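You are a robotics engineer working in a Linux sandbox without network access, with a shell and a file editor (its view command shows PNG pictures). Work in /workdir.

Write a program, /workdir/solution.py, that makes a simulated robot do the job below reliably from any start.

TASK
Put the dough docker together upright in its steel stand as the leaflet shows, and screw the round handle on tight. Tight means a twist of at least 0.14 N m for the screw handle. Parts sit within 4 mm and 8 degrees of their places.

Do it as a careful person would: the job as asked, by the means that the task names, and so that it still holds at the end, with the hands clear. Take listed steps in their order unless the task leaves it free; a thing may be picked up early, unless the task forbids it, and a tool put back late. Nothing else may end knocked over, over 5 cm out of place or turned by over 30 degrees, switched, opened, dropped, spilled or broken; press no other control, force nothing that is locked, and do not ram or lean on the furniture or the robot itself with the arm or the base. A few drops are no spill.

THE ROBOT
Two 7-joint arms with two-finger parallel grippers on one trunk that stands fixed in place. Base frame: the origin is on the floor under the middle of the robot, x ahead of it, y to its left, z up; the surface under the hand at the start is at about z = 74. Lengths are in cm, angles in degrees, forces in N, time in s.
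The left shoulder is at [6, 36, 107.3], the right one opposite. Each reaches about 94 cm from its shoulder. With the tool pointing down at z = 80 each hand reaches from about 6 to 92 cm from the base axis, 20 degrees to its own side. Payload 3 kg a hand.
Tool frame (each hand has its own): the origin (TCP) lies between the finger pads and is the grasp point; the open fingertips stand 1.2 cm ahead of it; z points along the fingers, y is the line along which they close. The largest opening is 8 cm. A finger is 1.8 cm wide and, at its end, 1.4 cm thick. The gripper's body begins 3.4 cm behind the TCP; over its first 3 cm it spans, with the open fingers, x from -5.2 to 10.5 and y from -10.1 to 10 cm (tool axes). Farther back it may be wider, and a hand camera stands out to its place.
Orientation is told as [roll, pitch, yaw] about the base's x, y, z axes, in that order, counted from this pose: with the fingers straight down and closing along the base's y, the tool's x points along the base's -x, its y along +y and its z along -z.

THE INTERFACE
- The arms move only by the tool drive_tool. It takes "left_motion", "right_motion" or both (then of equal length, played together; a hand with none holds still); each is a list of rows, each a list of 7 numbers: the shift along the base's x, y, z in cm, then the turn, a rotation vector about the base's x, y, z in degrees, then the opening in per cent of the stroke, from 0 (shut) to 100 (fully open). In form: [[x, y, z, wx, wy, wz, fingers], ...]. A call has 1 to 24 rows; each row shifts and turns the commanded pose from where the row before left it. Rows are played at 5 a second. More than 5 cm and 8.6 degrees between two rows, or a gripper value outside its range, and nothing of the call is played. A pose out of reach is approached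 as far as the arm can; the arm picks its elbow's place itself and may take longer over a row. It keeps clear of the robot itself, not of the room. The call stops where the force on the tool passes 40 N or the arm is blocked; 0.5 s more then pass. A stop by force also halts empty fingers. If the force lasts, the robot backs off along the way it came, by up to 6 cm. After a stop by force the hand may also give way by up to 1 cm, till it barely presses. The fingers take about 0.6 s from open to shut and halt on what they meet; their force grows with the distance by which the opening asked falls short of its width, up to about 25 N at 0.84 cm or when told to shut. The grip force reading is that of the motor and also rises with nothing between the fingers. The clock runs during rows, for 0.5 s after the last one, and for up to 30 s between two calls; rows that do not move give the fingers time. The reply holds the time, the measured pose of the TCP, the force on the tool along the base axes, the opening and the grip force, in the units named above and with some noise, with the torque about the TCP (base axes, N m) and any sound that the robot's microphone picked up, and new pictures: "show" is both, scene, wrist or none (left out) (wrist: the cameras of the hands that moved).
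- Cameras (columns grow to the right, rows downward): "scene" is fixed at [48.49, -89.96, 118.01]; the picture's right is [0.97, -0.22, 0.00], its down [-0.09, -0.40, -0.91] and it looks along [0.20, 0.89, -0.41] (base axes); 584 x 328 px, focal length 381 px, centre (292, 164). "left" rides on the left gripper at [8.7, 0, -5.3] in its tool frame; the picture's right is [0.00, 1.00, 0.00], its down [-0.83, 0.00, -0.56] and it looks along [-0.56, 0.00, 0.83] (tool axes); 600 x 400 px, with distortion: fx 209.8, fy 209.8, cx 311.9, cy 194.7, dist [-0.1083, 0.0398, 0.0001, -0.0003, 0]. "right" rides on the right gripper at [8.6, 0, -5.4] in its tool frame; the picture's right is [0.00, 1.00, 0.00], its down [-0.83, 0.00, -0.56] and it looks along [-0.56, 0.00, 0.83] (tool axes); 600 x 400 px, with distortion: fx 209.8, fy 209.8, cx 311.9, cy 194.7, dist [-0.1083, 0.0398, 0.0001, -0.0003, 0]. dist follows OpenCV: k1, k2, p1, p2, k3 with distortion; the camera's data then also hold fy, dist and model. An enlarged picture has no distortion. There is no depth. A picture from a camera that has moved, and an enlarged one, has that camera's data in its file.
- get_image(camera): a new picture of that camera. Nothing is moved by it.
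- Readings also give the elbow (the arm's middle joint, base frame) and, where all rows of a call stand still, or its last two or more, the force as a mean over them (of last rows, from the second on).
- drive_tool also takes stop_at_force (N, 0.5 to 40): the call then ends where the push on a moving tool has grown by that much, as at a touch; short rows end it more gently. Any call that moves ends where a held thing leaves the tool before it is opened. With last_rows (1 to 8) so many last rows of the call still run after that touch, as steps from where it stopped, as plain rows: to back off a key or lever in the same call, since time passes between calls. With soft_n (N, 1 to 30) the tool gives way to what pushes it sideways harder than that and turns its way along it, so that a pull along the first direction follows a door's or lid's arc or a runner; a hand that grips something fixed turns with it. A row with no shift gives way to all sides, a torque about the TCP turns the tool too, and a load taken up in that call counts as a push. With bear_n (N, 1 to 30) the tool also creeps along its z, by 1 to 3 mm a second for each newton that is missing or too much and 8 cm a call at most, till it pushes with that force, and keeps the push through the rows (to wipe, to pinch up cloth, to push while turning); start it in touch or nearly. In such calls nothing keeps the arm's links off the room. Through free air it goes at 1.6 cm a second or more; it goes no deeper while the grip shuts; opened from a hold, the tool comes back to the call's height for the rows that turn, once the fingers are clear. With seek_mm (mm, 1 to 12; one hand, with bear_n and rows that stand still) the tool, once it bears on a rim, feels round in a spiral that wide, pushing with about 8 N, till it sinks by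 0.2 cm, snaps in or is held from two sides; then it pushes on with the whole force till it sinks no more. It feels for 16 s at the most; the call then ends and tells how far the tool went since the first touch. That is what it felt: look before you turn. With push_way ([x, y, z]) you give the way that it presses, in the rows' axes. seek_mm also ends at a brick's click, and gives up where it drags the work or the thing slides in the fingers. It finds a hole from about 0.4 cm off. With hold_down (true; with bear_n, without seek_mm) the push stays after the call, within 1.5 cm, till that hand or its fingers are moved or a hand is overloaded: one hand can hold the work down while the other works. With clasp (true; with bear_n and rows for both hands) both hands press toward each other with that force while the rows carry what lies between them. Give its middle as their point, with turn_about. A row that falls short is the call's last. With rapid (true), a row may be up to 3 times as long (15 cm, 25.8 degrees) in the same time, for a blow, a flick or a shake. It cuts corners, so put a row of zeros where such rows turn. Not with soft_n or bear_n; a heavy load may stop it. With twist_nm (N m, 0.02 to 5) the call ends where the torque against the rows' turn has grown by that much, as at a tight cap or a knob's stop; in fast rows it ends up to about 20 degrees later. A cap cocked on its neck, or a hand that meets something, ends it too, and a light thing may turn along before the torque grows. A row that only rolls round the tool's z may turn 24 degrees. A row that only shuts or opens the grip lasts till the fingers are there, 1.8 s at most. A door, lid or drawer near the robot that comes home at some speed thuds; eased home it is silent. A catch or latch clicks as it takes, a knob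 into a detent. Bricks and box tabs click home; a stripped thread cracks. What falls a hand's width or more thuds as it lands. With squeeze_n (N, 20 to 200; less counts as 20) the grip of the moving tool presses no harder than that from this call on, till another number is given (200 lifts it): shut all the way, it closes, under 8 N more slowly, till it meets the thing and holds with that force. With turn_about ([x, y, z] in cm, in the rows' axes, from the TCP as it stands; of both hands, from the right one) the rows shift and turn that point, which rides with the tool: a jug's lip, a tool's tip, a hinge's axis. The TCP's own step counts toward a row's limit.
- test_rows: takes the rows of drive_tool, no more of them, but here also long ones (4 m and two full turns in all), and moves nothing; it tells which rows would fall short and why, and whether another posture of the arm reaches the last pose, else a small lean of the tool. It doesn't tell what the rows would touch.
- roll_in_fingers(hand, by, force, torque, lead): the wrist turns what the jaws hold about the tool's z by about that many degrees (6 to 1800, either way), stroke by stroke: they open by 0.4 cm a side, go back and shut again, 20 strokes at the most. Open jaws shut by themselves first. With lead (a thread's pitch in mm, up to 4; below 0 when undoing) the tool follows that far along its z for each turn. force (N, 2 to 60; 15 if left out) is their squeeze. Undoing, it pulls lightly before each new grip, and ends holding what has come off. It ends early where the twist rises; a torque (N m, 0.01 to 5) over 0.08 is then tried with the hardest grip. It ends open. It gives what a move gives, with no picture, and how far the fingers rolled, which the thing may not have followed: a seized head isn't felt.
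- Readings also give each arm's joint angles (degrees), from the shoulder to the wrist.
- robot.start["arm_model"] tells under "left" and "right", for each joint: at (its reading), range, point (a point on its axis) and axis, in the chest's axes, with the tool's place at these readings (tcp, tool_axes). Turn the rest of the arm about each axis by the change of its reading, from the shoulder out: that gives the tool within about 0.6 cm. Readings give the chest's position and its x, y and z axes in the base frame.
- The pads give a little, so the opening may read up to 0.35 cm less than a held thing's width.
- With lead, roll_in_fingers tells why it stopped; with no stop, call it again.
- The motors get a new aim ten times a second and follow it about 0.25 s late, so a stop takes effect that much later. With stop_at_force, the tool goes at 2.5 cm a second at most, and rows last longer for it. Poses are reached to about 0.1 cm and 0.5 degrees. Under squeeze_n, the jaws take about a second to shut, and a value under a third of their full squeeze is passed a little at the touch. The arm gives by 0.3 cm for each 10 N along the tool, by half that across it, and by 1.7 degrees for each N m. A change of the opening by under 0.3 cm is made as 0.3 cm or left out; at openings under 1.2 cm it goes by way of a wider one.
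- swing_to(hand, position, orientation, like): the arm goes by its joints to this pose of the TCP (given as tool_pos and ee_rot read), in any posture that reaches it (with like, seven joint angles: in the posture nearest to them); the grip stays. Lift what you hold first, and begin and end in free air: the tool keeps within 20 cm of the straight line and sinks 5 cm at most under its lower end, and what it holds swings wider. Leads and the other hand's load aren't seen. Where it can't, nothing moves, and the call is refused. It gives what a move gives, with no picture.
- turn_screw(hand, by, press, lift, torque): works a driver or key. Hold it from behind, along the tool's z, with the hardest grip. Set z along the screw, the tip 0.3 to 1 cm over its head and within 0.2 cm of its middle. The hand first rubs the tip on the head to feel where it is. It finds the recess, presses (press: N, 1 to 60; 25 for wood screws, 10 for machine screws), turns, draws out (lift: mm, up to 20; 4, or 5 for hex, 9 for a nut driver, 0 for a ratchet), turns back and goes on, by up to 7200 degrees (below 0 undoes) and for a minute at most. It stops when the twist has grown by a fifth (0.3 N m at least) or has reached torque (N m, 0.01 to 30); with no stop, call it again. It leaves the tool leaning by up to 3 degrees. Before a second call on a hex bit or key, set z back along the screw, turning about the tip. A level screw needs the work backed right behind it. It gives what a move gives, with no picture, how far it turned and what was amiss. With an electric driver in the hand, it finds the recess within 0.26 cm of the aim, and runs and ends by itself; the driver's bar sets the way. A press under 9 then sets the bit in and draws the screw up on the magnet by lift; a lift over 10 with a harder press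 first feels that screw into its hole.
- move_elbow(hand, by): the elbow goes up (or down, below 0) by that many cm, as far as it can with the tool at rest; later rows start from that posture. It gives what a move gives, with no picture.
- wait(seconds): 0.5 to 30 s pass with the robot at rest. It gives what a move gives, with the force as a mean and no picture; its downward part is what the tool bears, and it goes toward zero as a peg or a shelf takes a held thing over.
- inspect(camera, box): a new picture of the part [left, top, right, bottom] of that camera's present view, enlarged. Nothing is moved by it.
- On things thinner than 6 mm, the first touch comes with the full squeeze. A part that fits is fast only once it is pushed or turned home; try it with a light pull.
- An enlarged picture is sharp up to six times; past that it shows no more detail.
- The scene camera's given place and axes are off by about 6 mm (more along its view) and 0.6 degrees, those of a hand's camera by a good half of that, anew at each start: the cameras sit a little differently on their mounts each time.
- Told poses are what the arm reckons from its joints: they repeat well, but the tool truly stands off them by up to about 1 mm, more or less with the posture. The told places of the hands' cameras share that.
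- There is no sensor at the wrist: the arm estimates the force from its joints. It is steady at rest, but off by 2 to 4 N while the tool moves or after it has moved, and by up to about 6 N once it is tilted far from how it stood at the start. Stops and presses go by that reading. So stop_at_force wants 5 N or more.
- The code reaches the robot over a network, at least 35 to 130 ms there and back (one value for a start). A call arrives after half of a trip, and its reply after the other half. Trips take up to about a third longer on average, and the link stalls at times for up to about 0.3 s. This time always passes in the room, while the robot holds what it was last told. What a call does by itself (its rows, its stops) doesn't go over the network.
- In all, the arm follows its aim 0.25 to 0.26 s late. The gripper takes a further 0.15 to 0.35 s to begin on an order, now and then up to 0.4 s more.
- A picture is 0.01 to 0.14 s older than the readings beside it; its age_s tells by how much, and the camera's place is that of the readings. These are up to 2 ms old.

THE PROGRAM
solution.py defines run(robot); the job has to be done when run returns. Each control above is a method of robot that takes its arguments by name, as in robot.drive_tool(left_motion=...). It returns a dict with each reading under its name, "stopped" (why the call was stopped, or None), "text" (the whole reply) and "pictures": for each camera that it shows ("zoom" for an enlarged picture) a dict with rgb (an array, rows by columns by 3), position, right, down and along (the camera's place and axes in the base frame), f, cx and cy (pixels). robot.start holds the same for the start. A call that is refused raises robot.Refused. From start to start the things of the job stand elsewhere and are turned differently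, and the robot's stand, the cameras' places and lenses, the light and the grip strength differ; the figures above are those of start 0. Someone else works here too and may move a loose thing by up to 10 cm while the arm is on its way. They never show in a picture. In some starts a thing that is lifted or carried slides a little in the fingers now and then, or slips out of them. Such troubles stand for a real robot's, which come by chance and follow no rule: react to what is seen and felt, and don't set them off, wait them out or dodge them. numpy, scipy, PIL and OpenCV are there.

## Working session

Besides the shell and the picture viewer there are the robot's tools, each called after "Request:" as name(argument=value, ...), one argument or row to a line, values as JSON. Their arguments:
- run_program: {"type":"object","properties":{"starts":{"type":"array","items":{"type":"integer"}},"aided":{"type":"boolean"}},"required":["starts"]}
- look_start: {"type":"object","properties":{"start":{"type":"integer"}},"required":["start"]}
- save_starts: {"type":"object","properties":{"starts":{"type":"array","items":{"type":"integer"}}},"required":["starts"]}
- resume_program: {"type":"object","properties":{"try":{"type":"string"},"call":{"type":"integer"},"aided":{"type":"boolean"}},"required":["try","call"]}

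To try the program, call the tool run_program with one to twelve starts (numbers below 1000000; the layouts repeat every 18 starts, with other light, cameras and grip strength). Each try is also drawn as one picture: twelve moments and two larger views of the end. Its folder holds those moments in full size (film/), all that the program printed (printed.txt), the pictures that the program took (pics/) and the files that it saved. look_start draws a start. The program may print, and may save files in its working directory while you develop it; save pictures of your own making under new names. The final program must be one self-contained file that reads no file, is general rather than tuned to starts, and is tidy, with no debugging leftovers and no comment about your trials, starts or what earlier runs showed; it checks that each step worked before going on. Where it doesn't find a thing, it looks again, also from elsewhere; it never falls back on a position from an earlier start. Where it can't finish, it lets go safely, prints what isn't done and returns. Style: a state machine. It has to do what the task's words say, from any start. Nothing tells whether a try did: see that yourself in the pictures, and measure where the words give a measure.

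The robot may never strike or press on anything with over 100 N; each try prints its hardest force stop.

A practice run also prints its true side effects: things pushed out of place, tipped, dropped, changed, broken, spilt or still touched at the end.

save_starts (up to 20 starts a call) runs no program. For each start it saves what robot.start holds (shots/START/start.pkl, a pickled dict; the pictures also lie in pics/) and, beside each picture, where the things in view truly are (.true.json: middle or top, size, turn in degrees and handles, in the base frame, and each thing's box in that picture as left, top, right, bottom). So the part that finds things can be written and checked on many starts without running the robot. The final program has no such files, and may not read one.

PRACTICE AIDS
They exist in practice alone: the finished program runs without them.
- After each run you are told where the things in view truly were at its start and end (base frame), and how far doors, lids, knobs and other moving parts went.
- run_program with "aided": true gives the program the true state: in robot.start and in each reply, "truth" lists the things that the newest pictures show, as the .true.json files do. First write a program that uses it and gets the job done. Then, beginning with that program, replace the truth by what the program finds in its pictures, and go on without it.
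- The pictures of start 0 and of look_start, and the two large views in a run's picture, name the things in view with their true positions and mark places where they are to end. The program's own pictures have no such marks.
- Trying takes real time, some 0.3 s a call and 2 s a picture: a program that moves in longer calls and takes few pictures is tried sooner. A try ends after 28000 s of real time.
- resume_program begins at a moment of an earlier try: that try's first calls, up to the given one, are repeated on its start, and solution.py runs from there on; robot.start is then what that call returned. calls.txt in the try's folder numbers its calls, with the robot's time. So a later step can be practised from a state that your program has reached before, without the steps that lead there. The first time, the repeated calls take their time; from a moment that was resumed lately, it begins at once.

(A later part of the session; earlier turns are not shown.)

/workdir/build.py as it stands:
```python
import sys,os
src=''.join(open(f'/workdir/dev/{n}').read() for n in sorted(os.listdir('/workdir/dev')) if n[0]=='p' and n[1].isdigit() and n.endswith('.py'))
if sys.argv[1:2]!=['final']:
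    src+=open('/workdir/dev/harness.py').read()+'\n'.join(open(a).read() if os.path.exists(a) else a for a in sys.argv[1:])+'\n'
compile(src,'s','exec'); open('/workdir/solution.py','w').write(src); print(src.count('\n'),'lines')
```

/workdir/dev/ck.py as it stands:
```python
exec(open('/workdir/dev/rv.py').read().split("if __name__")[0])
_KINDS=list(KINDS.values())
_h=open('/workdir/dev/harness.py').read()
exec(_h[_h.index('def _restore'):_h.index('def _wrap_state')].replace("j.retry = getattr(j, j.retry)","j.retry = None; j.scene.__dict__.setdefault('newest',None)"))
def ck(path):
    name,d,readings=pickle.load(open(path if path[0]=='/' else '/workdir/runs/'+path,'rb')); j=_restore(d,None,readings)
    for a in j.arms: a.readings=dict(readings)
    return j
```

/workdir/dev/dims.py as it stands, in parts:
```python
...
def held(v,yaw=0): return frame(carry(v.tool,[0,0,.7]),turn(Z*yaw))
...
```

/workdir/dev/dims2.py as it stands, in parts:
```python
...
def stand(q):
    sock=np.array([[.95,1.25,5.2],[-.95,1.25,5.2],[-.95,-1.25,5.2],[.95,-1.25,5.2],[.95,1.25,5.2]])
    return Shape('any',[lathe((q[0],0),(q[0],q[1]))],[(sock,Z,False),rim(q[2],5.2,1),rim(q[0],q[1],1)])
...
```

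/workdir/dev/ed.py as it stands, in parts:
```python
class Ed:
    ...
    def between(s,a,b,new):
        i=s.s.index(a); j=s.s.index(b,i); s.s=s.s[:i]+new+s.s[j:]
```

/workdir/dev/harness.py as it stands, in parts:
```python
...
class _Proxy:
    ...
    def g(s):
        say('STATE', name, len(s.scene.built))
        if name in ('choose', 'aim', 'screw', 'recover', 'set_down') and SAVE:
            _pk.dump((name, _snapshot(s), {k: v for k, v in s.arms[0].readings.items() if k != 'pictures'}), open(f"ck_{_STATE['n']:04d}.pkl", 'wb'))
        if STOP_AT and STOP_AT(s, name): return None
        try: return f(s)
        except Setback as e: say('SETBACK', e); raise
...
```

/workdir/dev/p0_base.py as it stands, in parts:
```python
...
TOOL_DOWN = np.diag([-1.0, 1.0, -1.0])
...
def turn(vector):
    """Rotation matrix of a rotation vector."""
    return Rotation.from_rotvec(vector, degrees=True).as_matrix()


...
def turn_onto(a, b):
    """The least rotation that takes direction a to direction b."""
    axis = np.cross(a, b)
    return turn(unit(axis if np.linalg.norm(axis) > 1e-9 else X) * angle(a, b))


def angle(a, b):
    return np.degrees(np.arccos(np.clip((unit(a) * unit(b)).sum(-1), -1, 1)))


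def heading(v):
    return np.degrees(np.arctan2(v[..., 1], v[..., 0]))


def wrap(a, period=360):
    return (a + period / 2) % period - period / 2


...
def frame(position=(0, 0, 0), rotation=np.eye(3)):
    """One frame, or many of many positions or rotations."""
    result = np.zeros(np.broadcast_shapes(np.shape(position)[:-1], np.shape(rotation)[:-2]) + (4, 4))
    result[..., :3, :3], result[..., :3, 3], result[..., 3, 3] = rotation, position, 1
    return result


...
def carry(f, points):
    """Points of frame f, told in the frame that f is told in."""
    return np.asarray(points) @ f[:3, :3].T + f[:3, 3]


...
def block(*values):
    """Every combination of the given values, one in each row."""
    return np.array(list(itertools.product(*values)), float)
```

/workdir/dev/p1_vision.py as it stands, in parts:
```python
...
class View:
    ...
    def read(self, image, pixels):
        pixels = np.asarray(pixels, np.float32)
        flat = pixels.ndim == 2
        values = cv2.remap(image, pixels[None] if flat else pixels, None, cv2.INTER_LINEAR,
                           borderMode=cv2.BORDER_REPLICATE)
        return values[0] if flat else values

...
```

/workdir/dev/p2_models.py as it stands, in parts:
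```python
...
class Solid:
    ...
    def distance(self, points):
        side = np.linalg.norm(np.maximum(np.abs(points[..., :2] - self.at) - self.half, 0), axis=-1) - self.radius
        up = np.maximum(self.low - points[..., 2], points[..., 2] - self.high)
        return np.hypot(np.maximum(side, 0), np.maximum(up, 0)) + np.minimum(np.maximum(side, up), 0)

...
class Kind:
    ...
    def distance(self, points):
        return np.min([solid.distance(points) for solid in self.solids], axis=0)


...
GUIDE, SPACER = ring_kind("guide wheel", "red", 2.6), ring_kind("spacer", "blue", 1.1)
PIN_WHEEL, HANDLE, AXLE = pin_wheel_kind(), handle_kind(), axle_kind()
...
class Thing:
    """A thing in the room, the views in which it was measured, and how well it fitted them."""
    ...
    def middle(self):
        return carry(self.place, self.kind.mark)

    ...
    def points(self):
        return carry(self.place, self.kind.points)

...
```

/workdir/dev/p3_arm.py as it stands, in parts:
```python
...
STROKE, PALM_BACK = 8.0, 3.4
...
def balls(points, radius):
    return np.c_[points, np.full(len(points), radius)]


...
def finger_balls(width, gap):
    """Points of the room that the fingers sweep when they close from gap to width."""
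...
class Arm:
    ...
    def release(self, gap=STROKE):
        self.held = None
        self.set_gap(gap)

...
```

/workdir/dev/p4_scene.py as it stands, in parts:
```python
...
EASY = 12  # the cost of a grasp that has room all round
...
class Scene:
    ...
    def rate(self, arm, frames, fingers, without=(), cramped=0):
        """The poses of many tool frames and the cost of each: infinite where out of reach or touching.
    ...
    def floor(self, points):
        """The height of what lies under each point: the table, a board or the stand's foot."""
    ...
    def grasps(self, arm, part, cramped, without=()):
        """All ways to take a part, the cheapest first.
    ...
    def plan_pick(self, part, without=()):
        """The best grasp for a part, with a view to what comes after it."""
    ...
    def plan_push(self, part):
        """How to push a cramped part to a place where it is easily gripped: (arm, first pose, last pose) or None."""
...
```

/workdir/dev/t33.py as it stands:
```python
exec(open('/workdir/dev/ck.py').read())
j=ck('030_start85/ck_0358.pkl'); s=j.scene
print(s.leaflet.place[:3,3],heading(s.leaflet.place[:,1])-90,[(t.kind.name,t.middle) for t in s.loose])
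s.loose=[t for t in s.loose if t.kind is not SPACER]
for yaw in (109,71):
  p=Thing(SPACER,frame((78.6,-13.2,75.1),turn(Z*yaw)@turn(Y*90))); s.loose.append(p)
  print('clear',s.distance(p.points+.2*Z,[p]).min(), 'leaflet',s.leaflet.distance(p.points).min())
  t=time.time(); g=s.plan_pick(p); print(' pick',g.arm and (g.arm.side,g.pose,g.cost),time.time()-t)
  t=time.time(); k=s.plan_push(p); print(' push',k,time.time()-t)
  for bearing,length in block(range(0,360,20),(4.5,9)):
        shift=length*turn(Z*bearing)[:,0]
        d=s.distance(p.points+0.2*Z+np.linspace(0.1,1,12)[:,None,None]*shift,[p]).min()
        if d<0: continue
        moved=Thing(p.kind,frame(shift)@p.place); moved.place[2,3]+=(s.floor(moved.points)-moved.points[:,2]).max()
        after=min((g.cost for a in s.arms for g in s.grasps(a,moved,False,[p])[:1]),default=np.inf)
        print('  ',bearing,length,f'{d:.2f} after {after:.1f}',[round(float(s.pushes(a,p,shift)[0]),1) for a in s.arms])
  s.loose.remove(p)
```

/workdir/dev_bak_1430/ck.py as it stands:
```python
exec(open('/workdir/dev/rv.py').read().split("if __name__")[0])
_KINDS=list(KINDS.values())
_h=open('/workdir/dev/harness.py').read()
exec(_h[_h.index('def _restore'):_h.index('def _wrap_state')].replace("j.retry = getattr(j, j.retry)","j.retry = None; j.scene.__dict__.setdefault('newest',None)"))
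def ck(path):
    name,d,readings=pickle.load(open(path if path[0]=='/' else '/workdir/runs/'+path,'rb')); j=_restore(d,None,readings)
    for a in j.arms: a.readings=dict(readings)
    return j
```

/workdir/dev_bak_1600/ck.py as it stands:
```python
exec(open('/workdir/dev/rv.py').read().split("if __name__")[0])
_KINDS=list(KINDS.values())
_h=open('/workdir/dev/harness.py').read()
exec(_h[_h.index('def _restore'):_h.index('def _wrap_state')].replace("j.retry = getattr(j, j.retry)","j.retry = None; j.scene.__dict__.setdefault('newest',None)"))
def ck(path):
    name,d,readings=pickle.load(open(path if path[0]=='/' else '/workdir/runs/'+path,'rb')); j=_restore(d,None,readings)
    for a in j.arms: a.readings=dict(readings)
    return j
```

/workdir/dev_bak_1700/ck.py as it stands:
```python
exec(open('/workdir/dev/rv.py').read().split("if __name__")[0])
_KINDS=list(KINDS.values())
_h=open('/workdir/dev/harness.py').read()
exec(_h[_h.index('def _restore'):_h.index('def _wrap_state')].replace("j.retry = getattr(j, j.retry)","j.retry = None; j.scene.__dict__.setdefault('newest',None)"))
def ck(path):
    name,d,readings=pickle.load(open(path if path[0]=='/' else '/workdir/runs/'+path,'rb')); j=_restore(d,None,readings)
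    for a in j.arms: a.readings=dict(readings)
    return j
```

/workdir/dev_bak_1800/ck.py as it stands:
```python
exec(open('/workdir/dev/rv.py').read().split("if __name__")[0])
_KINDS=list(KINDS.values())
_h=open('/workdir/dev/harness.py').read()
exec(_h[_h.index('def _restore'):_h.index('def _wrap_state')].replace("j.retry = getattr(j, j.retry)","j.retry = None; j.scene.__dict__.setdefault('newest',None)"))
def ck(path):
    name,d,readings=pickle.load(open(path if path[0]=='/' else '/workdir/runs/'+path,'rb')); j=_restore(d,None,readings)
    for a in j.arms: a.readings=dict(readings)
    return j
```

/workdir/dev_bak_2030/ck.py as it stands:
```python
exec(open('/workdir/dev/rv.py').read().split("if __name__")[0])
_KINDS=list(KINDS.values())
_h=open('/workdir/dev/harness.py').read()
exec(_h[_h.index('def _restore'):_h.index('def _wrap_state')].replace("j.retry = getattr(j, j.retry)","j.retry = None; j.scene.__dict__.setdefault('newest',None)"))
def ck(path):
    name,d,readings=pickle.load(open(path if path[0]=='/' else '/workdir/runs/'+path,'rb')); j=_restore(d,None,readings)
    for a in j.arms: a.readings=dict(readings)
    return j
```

```bash
cd /workdir && export OMP_NUM_THREADS=1 OPENBLAS_NUM_THREADS=1 && python3 - <<'EOF'
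exec(open('/workdir/dev/ed.py').read())
with Ed('p2_models.py') as e:
    e('''    def distance(self, points):
        return np.min([solid.distance(points) for solid in self.solids], axis=0)
''','''    def distance(self, points):
        return np.min([solid.distance(points) for solid in self.solids], axis=0)

    def width_in(self, held):
        """What lies between the jaws when the part's frame in the tool's is held."""
        return self.high - self.low if by_faces(held) else self.width


def by_faces(held):
    """Whether the jaws close along the part's bore."""
    return abs(held[1, 2]) > 0.7
''')
with Ed('p3_arm.py') as e:
    e('self.gap < self.held.kind.width - 0.6','self.gap < self.held.kind.width_in(self.held.place) - 0.6')
with Ed('p4_scene.py') as e:
    e('''        square = turn(Z * (90 - heading(held[1, :3])))
''','''        square = turn_onto(held[1, :3], Y) if by_faces(held) else turn(Z * (90 - heading(held[1, :3])))
''')
    e('''        load = [finger_balls(kind.width, min(kind.width + 2, STROKE)), balls(carry(held, kind.points[::12]), 0.0)]
''','''        width = kind.width_in(held)
        load = [finger_balls(width, min(width + 2, STROKE)), balls(carry(held, kind.points[::12]), 0.0)]
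''')
    e('''            cost += 0.1 * np.abs(wrap(slant, 180))
''','''            cost += 40 if by_faces(held) else 0.1 * np.abs(wrap(slant, 180))
''')
    e.between('''    def grasps(self''','''        lean, roll = angle(axes''','''    def grasps(self, arm, part, cramped, without=()):
        """All ways to take a part, the cheapest first.

        For a cramped part the search is finer, the jaws open less and it may lie off the pads' middle.
        A ring that stands on its rim may also be taken by its faces.
        """
        kind, place = part.kind, part.place
        azimuths = kind.azimuths if cramped or kind is PIN_WHEEL else kind.azimuths[::2]
        if cramped == 2 and kind is PIN_WHEEL:
            azimuths = np.add.outer(azimuths, (-9, 0, 9)).ravel()  # the closing jaws turn it the rest of the way
        if kind in (GUIDE, SPACER, HANDLE) and place[2, 2] < 0.99:
            azimuths = azimuths + heading(place[2, :3])
        azimuth, tilt = block(azimuths, range(-140, 141, 5 if cramped else 10)).T
        across = turn(np.outer(azimuth, Z)) @ turn(np.outer(tilt, Y)) @ TOOL_DOWN
        found = self.grasps_at(arm, part, across, cramped, without)
        if kind in (GUIDE, SPACER) and abs(place[2, 2]) < 0.4:
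            azimuth, side = block(azimuths, (-90, 90)).T
            found += self.grasps_at(arm, part, turn(np.outer(azimuth, Z)) @ turn(np.outer(side, X)), cramped, without)
        return sorted(found, key=lambda grasp: grasp.cost)

    def grasps_at(self, arm, part, attitudes, cramped, without):
        """The grasps that have room, of those with the tool at these attitudes in the part's frame."""
        kind, place = part.kind, part.place
        axes, width = place[:3, :3] @ attitudes, kind.width_in(attitudes[0].T)
''')
    e('''        axes, lean, roll, slant = (values[way.astype(int)] for values in (axes, lean, roll, np.radians(tilt)))
''','''        axes, lean, roll, attitudes = (values[way.astype(int)] for values in (axes, lean, roll, attitudes))
''')
    e('''        overhang = np.maximum(across + kind.span * np.abs(np.cos(slant)) - 0.9,
                              ahead + kind.span * np.abs(np.sin(slant)) - 1.1)
''','''        overhang = np.maximum(across + kind.span * np.abs(attitudes[:, 2, 2]) - 0.9,
                              ahead + kind.span * np.abs(attitudes[:, 2, 0]) - 1.1)
''')
    e('''            gap = kind.width + 2 * play
            poses, cost = self.rate(arm, tools[keep], finger_balls(kind.width, gap), [part, *without], cramped)
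''','''            gap = width + 2 * play
            poses, cost = self.rate(arm, tools[keep], finger_balls(width, gap), [part, *without], cramped)
''')
    e('''                      for i, k in enumerate(keep) if cost[i] < np.inf]
        return sorted(found, key=lambda grasp: grasp.cost)
''','''                      for i, k in enumerate(keep) if cost[i] < np.inf]
        return found
''')
with Ed('p6_job.py') as e:
    e('arm.release(min(kind.width + 2, STROKE))','arm.release(min(kind.width_in(arm.held.place) + 2, STROKE))')
    e('if not -0.55 < arm.gap - kind.width < 0.3:','if not -0.55 < arm.gap - kind.width_in(held) < 0.3:')
EOF
cat dev/ed.py; sed -n '/def grasps(self/,/def plan_pick/p' dev/p4_scene.py; python3 dev/t33.py | grep -v "^  " 
```

```text
class Ed:
    def __init__(s,p): s.p='/workdir/dev/'+p; s.s=open(s.p).read()
    def __enter__(s): return s
    def __exit__(s,t,*a):
        if t is None: open(s.p,'w').write(s.s)
    def __call__(s,a,b):
        assert s.s.count(a)==1,(s.s.count(a),a)
        s.s=s.s.replace(a,b)
    def between(s,a,b,new):
        i=s.s.index(a); j=s.s.index(b,i); s.s=s.s[:i]+new+s.s[j:]
    def grasps(self, arm, part, cramped, without=()):
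        """All ways to take a part, the cheapest first.

        For a cramped part the search is finer, the jaws open less and it may lie off the pads' middle.
        A ring that stands on its rim may also be taken by its faces.
        """
        kind, place = part.kind, part.place
        azimuths = kind.azimuths if cramped or kind is PIN_WHEEL else kind.azimuths[::2]
        if cramped == 2 and kind is PIN_WHEEL:
            azimuths = np.add.outer(azimuths, (-9, 0, 9)).ravel()  # the closing jaws turn it the rest of the way
        if kind in (GUIDE, SPACER, HANDLE) and place[2, 2] < 0.99:
            azimuths = azimuths + heading(place[2, :3])
        azimuth, tilt = block(azimuths, range(-140, 141, 5 if cramped else 10)).T
        across = turn(np.outer(azimuth, Z)) @ turn(np.outer(tilt, Y)) @ TOOL_DOWN
        found = self.grasps_at(arm, part, across, cramped, without)
        if kind in (GUIDE, SPACER) and abs(place[2, 2]) < 0.4:
            azimuth, side = block(azimuths, (-90, 90)).T
            found += self.grasps_at(arm, part, turn(np.outer(azimuth, Z)) @ turn(np.outer(side, X)), cramped, without)
        return sorted(found, key=lambda grasp: grasp.cost)

    def grasps_at(self, arm, part, attitudes, cramped, without):
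        """The grasps that have room, of those with the tool at these attitudes in the part's frame."""
        kind, place = part.kind, part.place
        axes, width = place[:3, :3] @ attitudes, kind.width_in(attitudes[0].T)
        lean, roll = angle(axes[..., 2], -Z), np.abs(angle(axes[..., 1], Z) - 90)
        slides = np.array([0, -1, 1] if cramped else [0]) * (0.5 - kind.span / 2)
        allowed = np.flatnonzero((lean < LEAN + 9 * bool(cramped)) & (roll < 24))
        way, grip, lift, slide = block(allowed, kind.grips, LIFTS, slides).T
        axes, lean, roll, attitudes = (values[way.astype(int)] for values in (axes, lean, roll, attitudes))
        offset = lift[:, None] * unit(Z - axes[:, 2, 1:2] * axes[..., 1]) + slide[:, None] * axes[..., 0]
        tools = frame(carry(place, np.outer(grip, Z)) + offset, axes)
        across, ahead = (np.abs((offset * axes[..., k]).sum(1)) for k in (0, 2))
        overhang = np.maximum(across + kind.span * np.abs(attitudes[:, 2, 2]) - 0.9,
                              ahead + kind.span * np.abs(attitudes[:, 2, 0]) - 1.1)
        keep = np.flatnonzero((across < 0.57) & (overhang < 0.1))
        effort = 0.04 * lean + 0.12 * roll + 3 * lift + 3 * np.abs(slide) + 30 * np.clip(overhang - 0.03, 0, None)
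        found = []
        for play, penalty in ((0.25, 6),) if cramped else ((0.9, 0), (0.4, 2.5)):
            gap = width + 2 * play
            poses, cost = self.rate(arm, tools[keep], finger_balls(width, gap), [part, *without], cramped)
            found += [Grasp(cost[i] + penalty + effort[k], arm, inverse(tools[k]) @ place, poses[i], gap)
                      for i, k in enumerate(keep) if cost[i] < np.inf]
        return found

    def plan_pick(self, part, without=()):
[80.094  1.499 74.002] -0.12674683211565707 [('guide wheel', array([ 51.309, -34.729,  75.121])), ('pin wheel', array([48.456, 35.37 , 74.716])), ('handle', array([ 66.371, -15.642,  76.451])), ('spacer', array([47.838,  5.817, 74.503]))]
clear 0.2023551844375362 leaflet 0.8592023008010585
 pick ('right', array([ 78.6 , -13.2 ,  75.95,   0.  ,  -7.5 ,  19.  ]), np.float64(9.047636768823416)) 1.0778164863586426
 push None 3.4729528427124023
clear 0.2023551844375362 leaflet 0.8600145734784519
 pick ('right', array([ 78.6 , -13.2 ,  76.22,   0.  , -15.  , -19.  ]), np.float64(5.3420139056867155)) 0.6780030727386475
 push None 4.31701397895813
```

```bash
cd /workdir && export OMP_NUM_THREADS=1 OPENBLAS_NUM_THREADS=1 && grep -H "STATE choose 7" runs/031_start9[0-8]/log.txt runs/030_start8[3-5]/log.txt | cut -c1-70; cat > dev/t34.py <<'EOF'
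exec(open('/workdir/dev/ck.py').read())
path,N=sys.argv[1],int(sys.argv[2]); rng=np.random.default_rng(1); j=ck(path); s=j.scene; s.loose=[t for t in s.loose if t.kind is HANDLE]
for a in j.arms: a.held=None
keep=list(s.loose); out=[]
def rest(kind,xy,R):
    p=Thing(kind,frame((*xy,80),R)); p.place[2,3]+=(s.floor(p.points)-p.points[:,2]).max(); return p
def free(p):
    fl=s.floor(p.points); return s.distance(p.points+.06*Z).min()>0 and np.ptp(fl)<0.01
mid=s.stand.middle
for name,kind in (('spacer flat',SPACER),('spacer rim',SPACER),('guide',GUIDE),('pin',PIN_WHEEL),('handle',HANDLE)):
    n=0
    while n<N:
        s.loose=[t for t in keep if t.kind is not kind]
        xy=mid[:2]+rng.normal(0,1,2)*[9,14]+[-1,0]; yaw=rng.uniform(0,360)
        R=turn(Z*yaw)@turn(Y*90*(name in('spacer rim','handle')))
        p=rest(kind,xy,R)
        if not free(p): continue
        if name in('spacer rim','handle'):
            d=np.cross(R[:,2],Z)[:2]*0.15
            for _ in range(int(rng.uniform(0,25)/.15)):
                q=rest(kind,p.place[:2,3]+d,R)
                if not free(q): break
                p=q
        if p.middle[0]<33 or p.middle[0]>92 or abs(p.middle[1])>60: continue
        n+=1; s.loose.append(p); g=s.plan_pick(p); res=g.cost if g.arm else (-1 if s.plan_push(p) else -2)
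        out.append((name,p.place,res))
    r=np.array([o[2] for o in out if o[0]==name]); print(path,name,'easy',((r>0)&(r<EASY)).sum(),'cramped',(r>=EASY).sum(),'push',(r==-1).sum(),'none',(r==-2).sum(),flush=True)
pickle.dump((path,out),open('/tmp/t34_'+path[9:11]+'.pkl','wb'))
EOF
ls runs/031_start91/ck_02* runs/031_start95/ck_02*
```

```text
runs/031_start90/log.txt:[307 t364] STATE choose 7 mem 248
runs/031_start91/log.txt:[270 t359] STATE choose 7 mem 231
runs/031_start92/log.txt:[282 t353] STATE choose 7 mem 225
runs/031_start93/log.txt:[298 t387] STATE choose 7 mem 234
runs/031_start94/log.txt:[243 t285] STATE choose 7 mem 225
runs/031_start95/log.txt:[243 t306] STATE choose 7 mem 229
runs/031_start96/log.txt:[299 t347] STATE choose 7 mem 230
runs/031_start97/log.txt:[243 t329] STATE choose 7 mem 250
runs/031_start97/log.txt:[273 t364] STATE choose 7 mem 250
runs/031_start98/log.txt:[250 t282] STATE choose 7 mem 239
runs/030_start83/log.txt:[315 t416] STATE choose 7 mem 278
runs/030_start83/log.txt:[341 t451] STATE choose 7 mem 279
runs/030_start83/log.txt:[365 t484] STATE choose 7 mem 280
runs/030_start83/log.txt:[397 t528] STATE choose 7 mem 280
runs/030_start83/log.txt:[421 t560] STATE choose 7 mem 281
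runs/030_start83/log.txt:[456 t605] STATE choose 7 mem 281
runs/030_start83/log.txt:[484 t641] STATE choose 7 mem 282
runs/030_start83/log.txt:[517 t685] STATE choose 7 mem 282
runs/030_start83/log.txt:[541 t718] STATE choose 7 mem 283
runs/030_start83/log.txt:[573 t761] STATE choose 7 mem 283
runs/030_start84/log.txt:[418 t619] STATE choose 7 mem 254
runs/030_start85/log.txt:[333 t420] STATE choose 7 mem 262
runs/030_start85/log.txt:[358 t459] STATE choose 7 mem 262
runs/031_start91/ck_0204.pkl
runs/031_start91/ck_0211.pkl
runs/031_start91/ck_0225.pkl
runs/031_start91/ck_0233.pkl
runs/031_start91/ck_0246.pkl
runs/031_start91/ck_0254.pkl
runs/031_start91/ck_0270.pkl
runs/031_start91/ck_0278.pkl
runs/031_start91/ck_0296.pkl
runs/031_start95/ck_0200.pkl
runs/031_start95/ck_0209.pkl
runs/031_start95/ck_0222.pkl
runs/031_start95/ck_0229.pkl
runs/031_start95/ck_0243.pkl
runs/031_start95/ck_0250.pkl
runs/031_start95/ck_0264.pkl
runs/031_start95/ck_0273.pkl
runs/031_start95/ck_0287.pkl
runs/031_start95/ck_0293.pkl
```

```bash
cd /workdir && export OMP_NUM_THREADS=1 OPENBLAS_NUM_THREADS=1 && sed -i 's/exec(_h\[_h.index(.def _restore.):_h.index(.def _wrap_state.)\].*/exec(_h[_h.index("def _restore"):_h.index("def _wrap_state")].replace("j.retry = getattr(j, j.retry)","j.retry = None; j.scene.__dict__.setdefault(\\"newest\\",None)"))/' dev/ck.py && (timeout 570 python3 dev/t34.py 031_start91/ck_0270.pkl 50 & timeout 570 python3 dev/t34.py 031_start93/ck_0298.pkl 50; wait)
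```

```text
031_start93/ck_0298.pkl spacer flat easy 44 cramped 2 push 0 none 4
031_start91/ck_0270.pkl spacer flat easy 42 cramped 4 push 1 none 3
031_start93/ck_0298.pkl spacer rim easy 23 cramped 13 push 5 none 9
031_start91/ck_0270.pkl spacer rim easy 21 cramped 22 push 3 none 4
```

```bash
cd /workdir && export OMP_NUM_THREADS=1 OPENBLAS_NUM_THREADS=1 && sed -i "s/^pickle.dump((path,out)/    pickle.dump((path,out)/" dev/t34.py && (nohup sh -c "python3 dev/t34.py 031_start93/ck_0298.pkl 50; python3 dev/t34.py 031_start91/ck_0270.pkl 50" > /tmp/t34.log 2>&1 &) ; python3 build.py
```

```text
2011 lines
```

Request:
run_program(
  starts=[103,106,107],
  aided=true,
)

```text
start 103: the program ran to its end; ended at 706 s after 438 calls; force stops 0; side effects: none; picture: runs/033_start103/film.png
truly, at the start (base frame, cm): docker axle middle [70.5, -17.0, 85.0], turned -90.0 degrees; guide wheel middle [57.3, -19.2, 75.7], turned 25.0 degrees; pin wheel middle [55.7, 18.2, 75.9], turned 98.0 degrees; spacer middle [63.6, -31.9, 75.7], turned 35.0 degrees; pin wheel middle [48.5, 35.4, 74.7], turned -145.0 degrees; spacer middle [64.8, -20.1, 75.7], turned 179.0 degrees; pin wheel middle [72.2, 27.0, 75.9], turned 8.0 degrees; spacer middle [71.6, -33.7, 75.0], turned 179.0 degrees; pin wheel middle [68.1, 36.6, 75.4], turned -158.0 degrees; guide wheel middle [51.3, -34.7, 75.1], turned 121.0 degrees; screw handle middle [66.4, -15.7, 76.4], turned -31.0 degrees; axle board middle [63.5, -22.5, 76.1], turned -90.0 degrees; docker stand middle [64.5, 1.5, 76.6], turned -90.0 degrees; pin wheel board middle [62.1, 25.7, 75.0], turned -91.0 degrees; docker leaflet middle [90.0, 1.5, 87.3], turned -90.0 degrees
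truly, at the end (base frame, cm): docker axle middle [64.5, 1.5, 84.8], turned -90.0 degrees; guide wheel middle [64.4, 1.5, 83.1], turned 44.0 degrees; pin wheel middle [64.4, 1.5, 84.3], turned 93.0 degrees; spacer middle [64.5, 1.5, 87.9], turned 68.0 degrees; pin wheel middle [64.5, 1.5, 91.4], turned -148.0 degrees; spacer middle [64.5, 1.5, 85.5], turned 153.0 degrees; pin wheel middle [64.5, 1.5, 86.7], turned -27.0 degrees; spacer middle [64.5, 1.5, 90.2], turned 54.0 degrees; pin wheel middle [64.5, 1.5, 89.0], turned 89.0 degrees; guide wheel middle [64.5, 1.5, 92.6], turned -106.0 degrees; screw handle middle [64.5, 1.5, 96.8], turned -16.0 degrees; pin wheel board middle [62.1, 25.7, 75.0], turned -91.0 degrees; axle board middle [63.5, -22.5, 76.1], turned -90.0 degrees
Step 1: the axle is in place.
Step 2: the guide wheel is in place.
Step 3: the pin wheel is in place.
Step 4: the spacer is in place.
Step 5: the pin wheel is in place.
Step 6: the spacer is in place.
Setback: the pin wheel slipped out of the fingers.
Step 7: the pin wheel is in place.
Step 8: the spacer is in place.
Step 9: the pin wheel is in place.
Step 10: the guide wheel is in place.
Step 11: the handle is in place.
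Done: the docker is together and its handle is tight.

start 106: the program ran to its end; ended at 664 s after 396 calls; force stops 0; side effects: none; picture: runs/033_start106/film.png
truly, at the start (base frame, cm): docker axle middle [70.5, -27.0, 85.0], turned -90.0 degrees; guide wheel middle [51.2, -30.9, 75.4], turned -125.0 degrees; pin wheel middle [57.0, 12.6, 75.9], turned -93.0 degrees; spacer middle [76.2, -22.8, 75.0], turned 96.0 degrees; pin wheel middle [49.4, 23.9, 74.7], turned 81.0 degrees; spacer middle [60.6, -43.3, 75.1], turned 9.0 degrees; pin wheel middle [73.2, 16.4, 75.9], turned 91.0 degrees; spacer middle [65.2, -40.7, 75.7], turned -79.0 degrees; pin wheel middle [67.5, 23.7, 75.9], turned 83.0 degrees; guide wheel middle [51.4, -42.5, 75.5], turned 175.0 degrees; screw handle middle [72.9, -33.0, 76.4], turned -101.0 degrees; axle board middle [63.5, -32.5, 76.1], turned -90.0 degrees; pin wheel board middle [64.8, 15.1, 75.0], turned -90.0 degrees; docker stand middle [64.5, -8.5, 76.6], turned -90.0 degrees; docker leaflet middle [90.0, -8.5, 87.3], turned -90.0 degrees
truly, at the end (base frame, cm): docker axle middle [64.5, -8.5, 84.8], turned -93.0 degrees; guide wheel middle [64.6, -8.5, 83.1], turned -163.0 degrees; pin wheel middle [64.6, -8.5, 84.3], turned 177.0 degrees; spacer middle [64.5, -8.5, 85.5], turned 95.0 degrees; pin wheel middle [64.5, -8.5, 91.4], turned 147.0 degrees; spacer middle [64.5, -8.5, 90.2], turned -41.0 degrees; pin wheel middle [64.5, -8.5, 86.7], turned 57.0 degrees; spacer middle [64.5, -8.5, 87.9], turned -55.0 degrees; pin wheel middle [64.5, -8.5, 89.0], turned 57.0 degrees; guide wheel middle [64.6, -8.5, 92.6], turned 128.0 degrees; screw handle middle [64.5, -8.5, 96.8], turned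 -16.0 degrees; axle board middle [63.5, -32.5, 76.1], turned -90.0 degrees; pin wheel board middle [64.8, 15.1, 75.0], turned -90.0 degrees; sprinkles middle [43.5, 69.5, 77.3], turned 0.0 degrees; docker stand middle [64.5, -8.5, 76.6], turned -90.0 degrees
Step 1: the axle is in place.
Step 2: the guide wheel is in place.
Step 3: the pin wheel is in place.
Step 4: the spacer is in place.
Step 5: the pin wheel is in place.
Step 6: the spacer is in place.
Step 7: the pin wheel is in place.
Step 8: the spacer is in place.
Step 9: the pin wheel is in place.
Step 10: the guide wheel is in place.
Step 11: the handle is in place.
Done: the docker is together and its handle is tight.

start 107: the program ran to its end; ended at 697 s after 430 calls; force stops 0; side effects: none; picture: runs/033_start107/film.png
truly, at the start (base frame, cm): docker axle middle [70.2, -11.6, 85.0], turned -90.0 degrees; guide wheel middle [52.1, -12.0, 75.7], turned -94.0 degrees; pin wheel middle [52.7, 27.7, 75.1], turned -105.0 degrees; spacer middle [64.7, -28.3, 74.5], turned 179.0 degrees; pin wheel middle [55.5, 35.7, 75.9], turned 106.0 degrees; spacer middle [71.5, -26.9, 75.7], turned 89.0 degrees; pin wheel middle [71.9, 23.9, 75.9], turned -155.0 degrees; spacer middle [66.7, -24.1, 75.7], turned 86.0 degrees; pin wheel middle [66.0, 38.4, 75.9], turned 101.0 degrees; guide wheel middle [58.7, -32.0, 74.5], turned -174.0 degrees; screw handle middle [73.9, -20.8, 76.4], turned -7.0 degrees; axle board middle [63.1, -17.1, 76.1], turned -90.0 degrees; docker stand middle [64.5, 6.5, 76.6], turned -90.0 degrees; pin wheel board middle [64.7, 32.1, 75.0], turned -91.0 degrees; docker leaflet middle [90.8, 5.9, 87.3], turned -89.0 degrees
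truly, at the end (base frame, cm): docker axle middle [64.5, 6.5, 84.8], turned -90.0 degrees; guide wheel middle [64.4, 6.4, 83.1], turned -81.0 degrees; pin wheel middle [64.4, 6.5, 86.7], turned -60.0 degrees; spacer middle [64.5, 6.4, 90.2], turned 124.0 degrees; pin wheel middle [64.5, 6.5, 89.0], turned 90.0 degrees; spacer middle [64.5, 6.4, 87.9], turned 158.0 degrees; pin wheel middle [64.5, 6.4, 84.3], turned -150.0 degrees; spacer middle [64.5, 6.4, 85.5], turned 129.0 degrees; pin wheel middle [64.5, 6.4, 91.4], turned 90.0 degrees; guide wheel middle [64.4, 6.4, 92.6], turned 97.0 degrees; screw handle middle [64.5, 6.5, 96.8], turned 72.0 degrees; pin wheel board middle [64.7, 32.1, 75.0], turned -91.0 degrees; axle board middle [63.1, -17.1, 76.1], turned -90.0 degrees
Step 1: the axle is in place.
Step 2: the guide wheel is in place.
Step 3: the pin wheel is in place.
Step 4: the spacer is in place.
Step 5: the pin wheel is in place.
Step 6: the spacer is in place.
Step 7: the pin wheel is in place.
Step 8: the spacer is in place.
Step 9: the pin wheel is in place.
Step 10: the guide wheel is in place.
Setback: the right arm fell short of its pose.
Setback: the right arm fell short of its pose.
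Setback: the right arm fell short of its pose.
Step 11: the handle is in place.
Done: the docker is together and its handle is tight.
```

```bash
cd /workdir; pgrep -af t34; tail -20 /tmp/t34.log; ls runs | tail -15; grep -n -i "short" runs/033_start107/log.txt | head -20
```

```text
031_start93/ck_0298.pkl spacer flat easy 44 cramped 2 push 0 none 4
031_start93/ck_0298.pkl spacer rim easy 23 cramped 13 push 5 none 9
031_start93/ck_0298.pkl guide easy 48 cramped 1 push 0 none 1
031_start93/ck_0298.pkl pin easy 48 cramped 1 push 0 none 1
031_start93/ck_0298.pkl handle easy 44 cramped 2 push 1 none 3
031_start91/ck_0270.pkl spacer flat easy 42 cramped 4 push 1 none 3
031_start91/ck_0270.pkl spacer rim easy 21 cramped 22 push 3 none 4
031_start91/ck_0270.pkl guide easy 47 cramped 1 push 0 none 2
031_start91/ck_0270.pkl pin easy 50 cramped 0 push 0 none 0
031_start96
031_start97
031_start98
032_start100
032_start101
032_start102
032_start103
032_start104
032_start105
032_start106
032_start107
032_start99
033_start103
033_start106
033_start107
162:[317 t391]     drive_tool right {} pos [53.52, 7.24, 99.11] [0.2, 51.8, 132.0] F [-1.4, -1.6, 0.3] T [0.03, -0.27, 0.12] gap 2.39 | None ['right hand out of reach, approached as far as the arm can: row 3 (row 3: the arm would meet the other arm; short by 3.7 cm and 0.0 degrees)']
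163:[318 t392]     drive_tool right {} pos [53.53, 7.23, 99.09] [0.1, 51.7, 132.0] F [-1.3, -1.6, 0.3] T [0.04, -0.27, 0.12] gap 2.39 | None ['right hand out of reach, approached as far as the arm can: row 1 (row 1: the arm would meet the other arm; short by 3.9 cm and 0.0 degrees)']
164:[319 t392]     drive_tool right {} pos [53.53, 7.23, 99.09] [0.1, 51.7, 132.0] F [-1.3, -1.6, 0.3] T [0.03, -0.27, 0.11] gap 2.39 | None ['right hand out of reach, approached as far as the arm can: row 1 (row 1: the arm would meet the other arm; short by 3.9 cm and 0.0 degrees)']
165:[320 t393]     drive_tool right {} pos [53.53, 7.23, 99.09] [0.1, 51.7, 132.0] F [-1.3, -1.6, 0.2] T [0.02, -0.27, 0.12] gap 2.39 | None ['right hand out of reach, approached as far as the arm can: row 1 (row 1: the arm would meet the other arm; short by 3.9 cm and 0.0 degrees)']
166:[320 t393] SETBACK the right arm fell short of its pose
169:[322 t395]     drive_tool right {} pos [52.6, 9.17, 102.78] [-0.5, 52.0, 131.9] F [-1.4, -1.0, 1.9] T [-0.18, 0.02, 0.11] gap 2.39 | None ['right hand out of reach, approached as far as the arm can: row 1 (row 1: the arm would meet the other arm; short by 0.5 cm and 0.0 degrees)']
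170:[323 t396]     drive_tool right {} pos [52.58, 9.19, 102.73] [-0.3, 52.0, 132.0] F [-1.4, -0.8, 1.7] T [-0.26, 0.0, 0.32] gap 2.39 | None ['right hand out of reach, approached as far as the arm can: row 1 (row 1: the arm would meet the other arm; short by 3.4 cm and 0.0 degrees)']
171:[324 t397]     drive_tool right {} pos [52.58, 9.19, 102.72] [-0.3, 52.0, 132.0] F [-1.4, -0.8, 1.7] T [-0.25, -0.01, 0.32] gap 2.39 | None ['right hand out of reach, approached as far as the arm can: row 1 (row 1: the arm would meet the other arm; short by 3.4 cm and 0.0 degrees)']
172:[325 t398]     drive_tool right {} pos [52.58, 9.19, 102.72] [-0.3, 52.0, 132.0] F [-1.4, -0.7, 1.8] T [-0.25, 0.0, 0.32] gap 2.39 | None ['right hand out of reach, approached as far as the arm can: row 1 (row 1: the arm would meet the other arm; short by 3.4 cm and 0.0 degrees)']
173:[325 t398] SETBACK the right arm fell short of its pose
188:[354 t434]     drive_tool right {} pos [53.38, 7.46, 99.14] [0.1, 51.9, 132.1] F [-0.7, 1.5, 0.3] T [-0.43, -0.32, -0.17] gap 2.39 | None ['right hand out of reach, approached as far as the arm can: row 3 (row 3: the arm would meet the other arm; short by 3.4 cm and 0.0 degrees)']
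189:[355 t435]     drive_tool right {} pos [53.38, 7.44, 99.11] [0.1, 51.8, 132.2] F [-0.6, 1.4, 0.2] T [-0.43, -0.31, -0.18] gap 2.39 | None ['right hand out of reach, approached as far as the arm can: row 1 (row 1: the arm would meet the other arm; short by 3.8 cm and 0.0 degrees)']
190:[356 t436]     drive_tool right {} pos [53.38, 7.44, 99.12] [0.1, 51.8, 132.1] F [-0.6, 1.3, 0.2] T [-0.44, -0.31, -0.17] gap 2.39 | None ['right hand out of reach, approached as far as the arm can: row 1 (row 1: the arm would meet the other arm; short by 3.8 cm and 0.0 degrees)']
191:[357 t436]     drive_tool right {} pos [53.38, 7.44, 99.12] [0.1, 51.8, 132.1] F [-0.6, 1.3, 0.2] T [-0.43, -0.3, -0.17] gap 2.39 | None ['right hand out of reach, approached as far as the arm can: row 1 (row 1: the arm would meet the other arm; short by 3.8 cm and 0.0 degrees)']
192:[357 t436] SETBACK the right arm fell short of its pose
```

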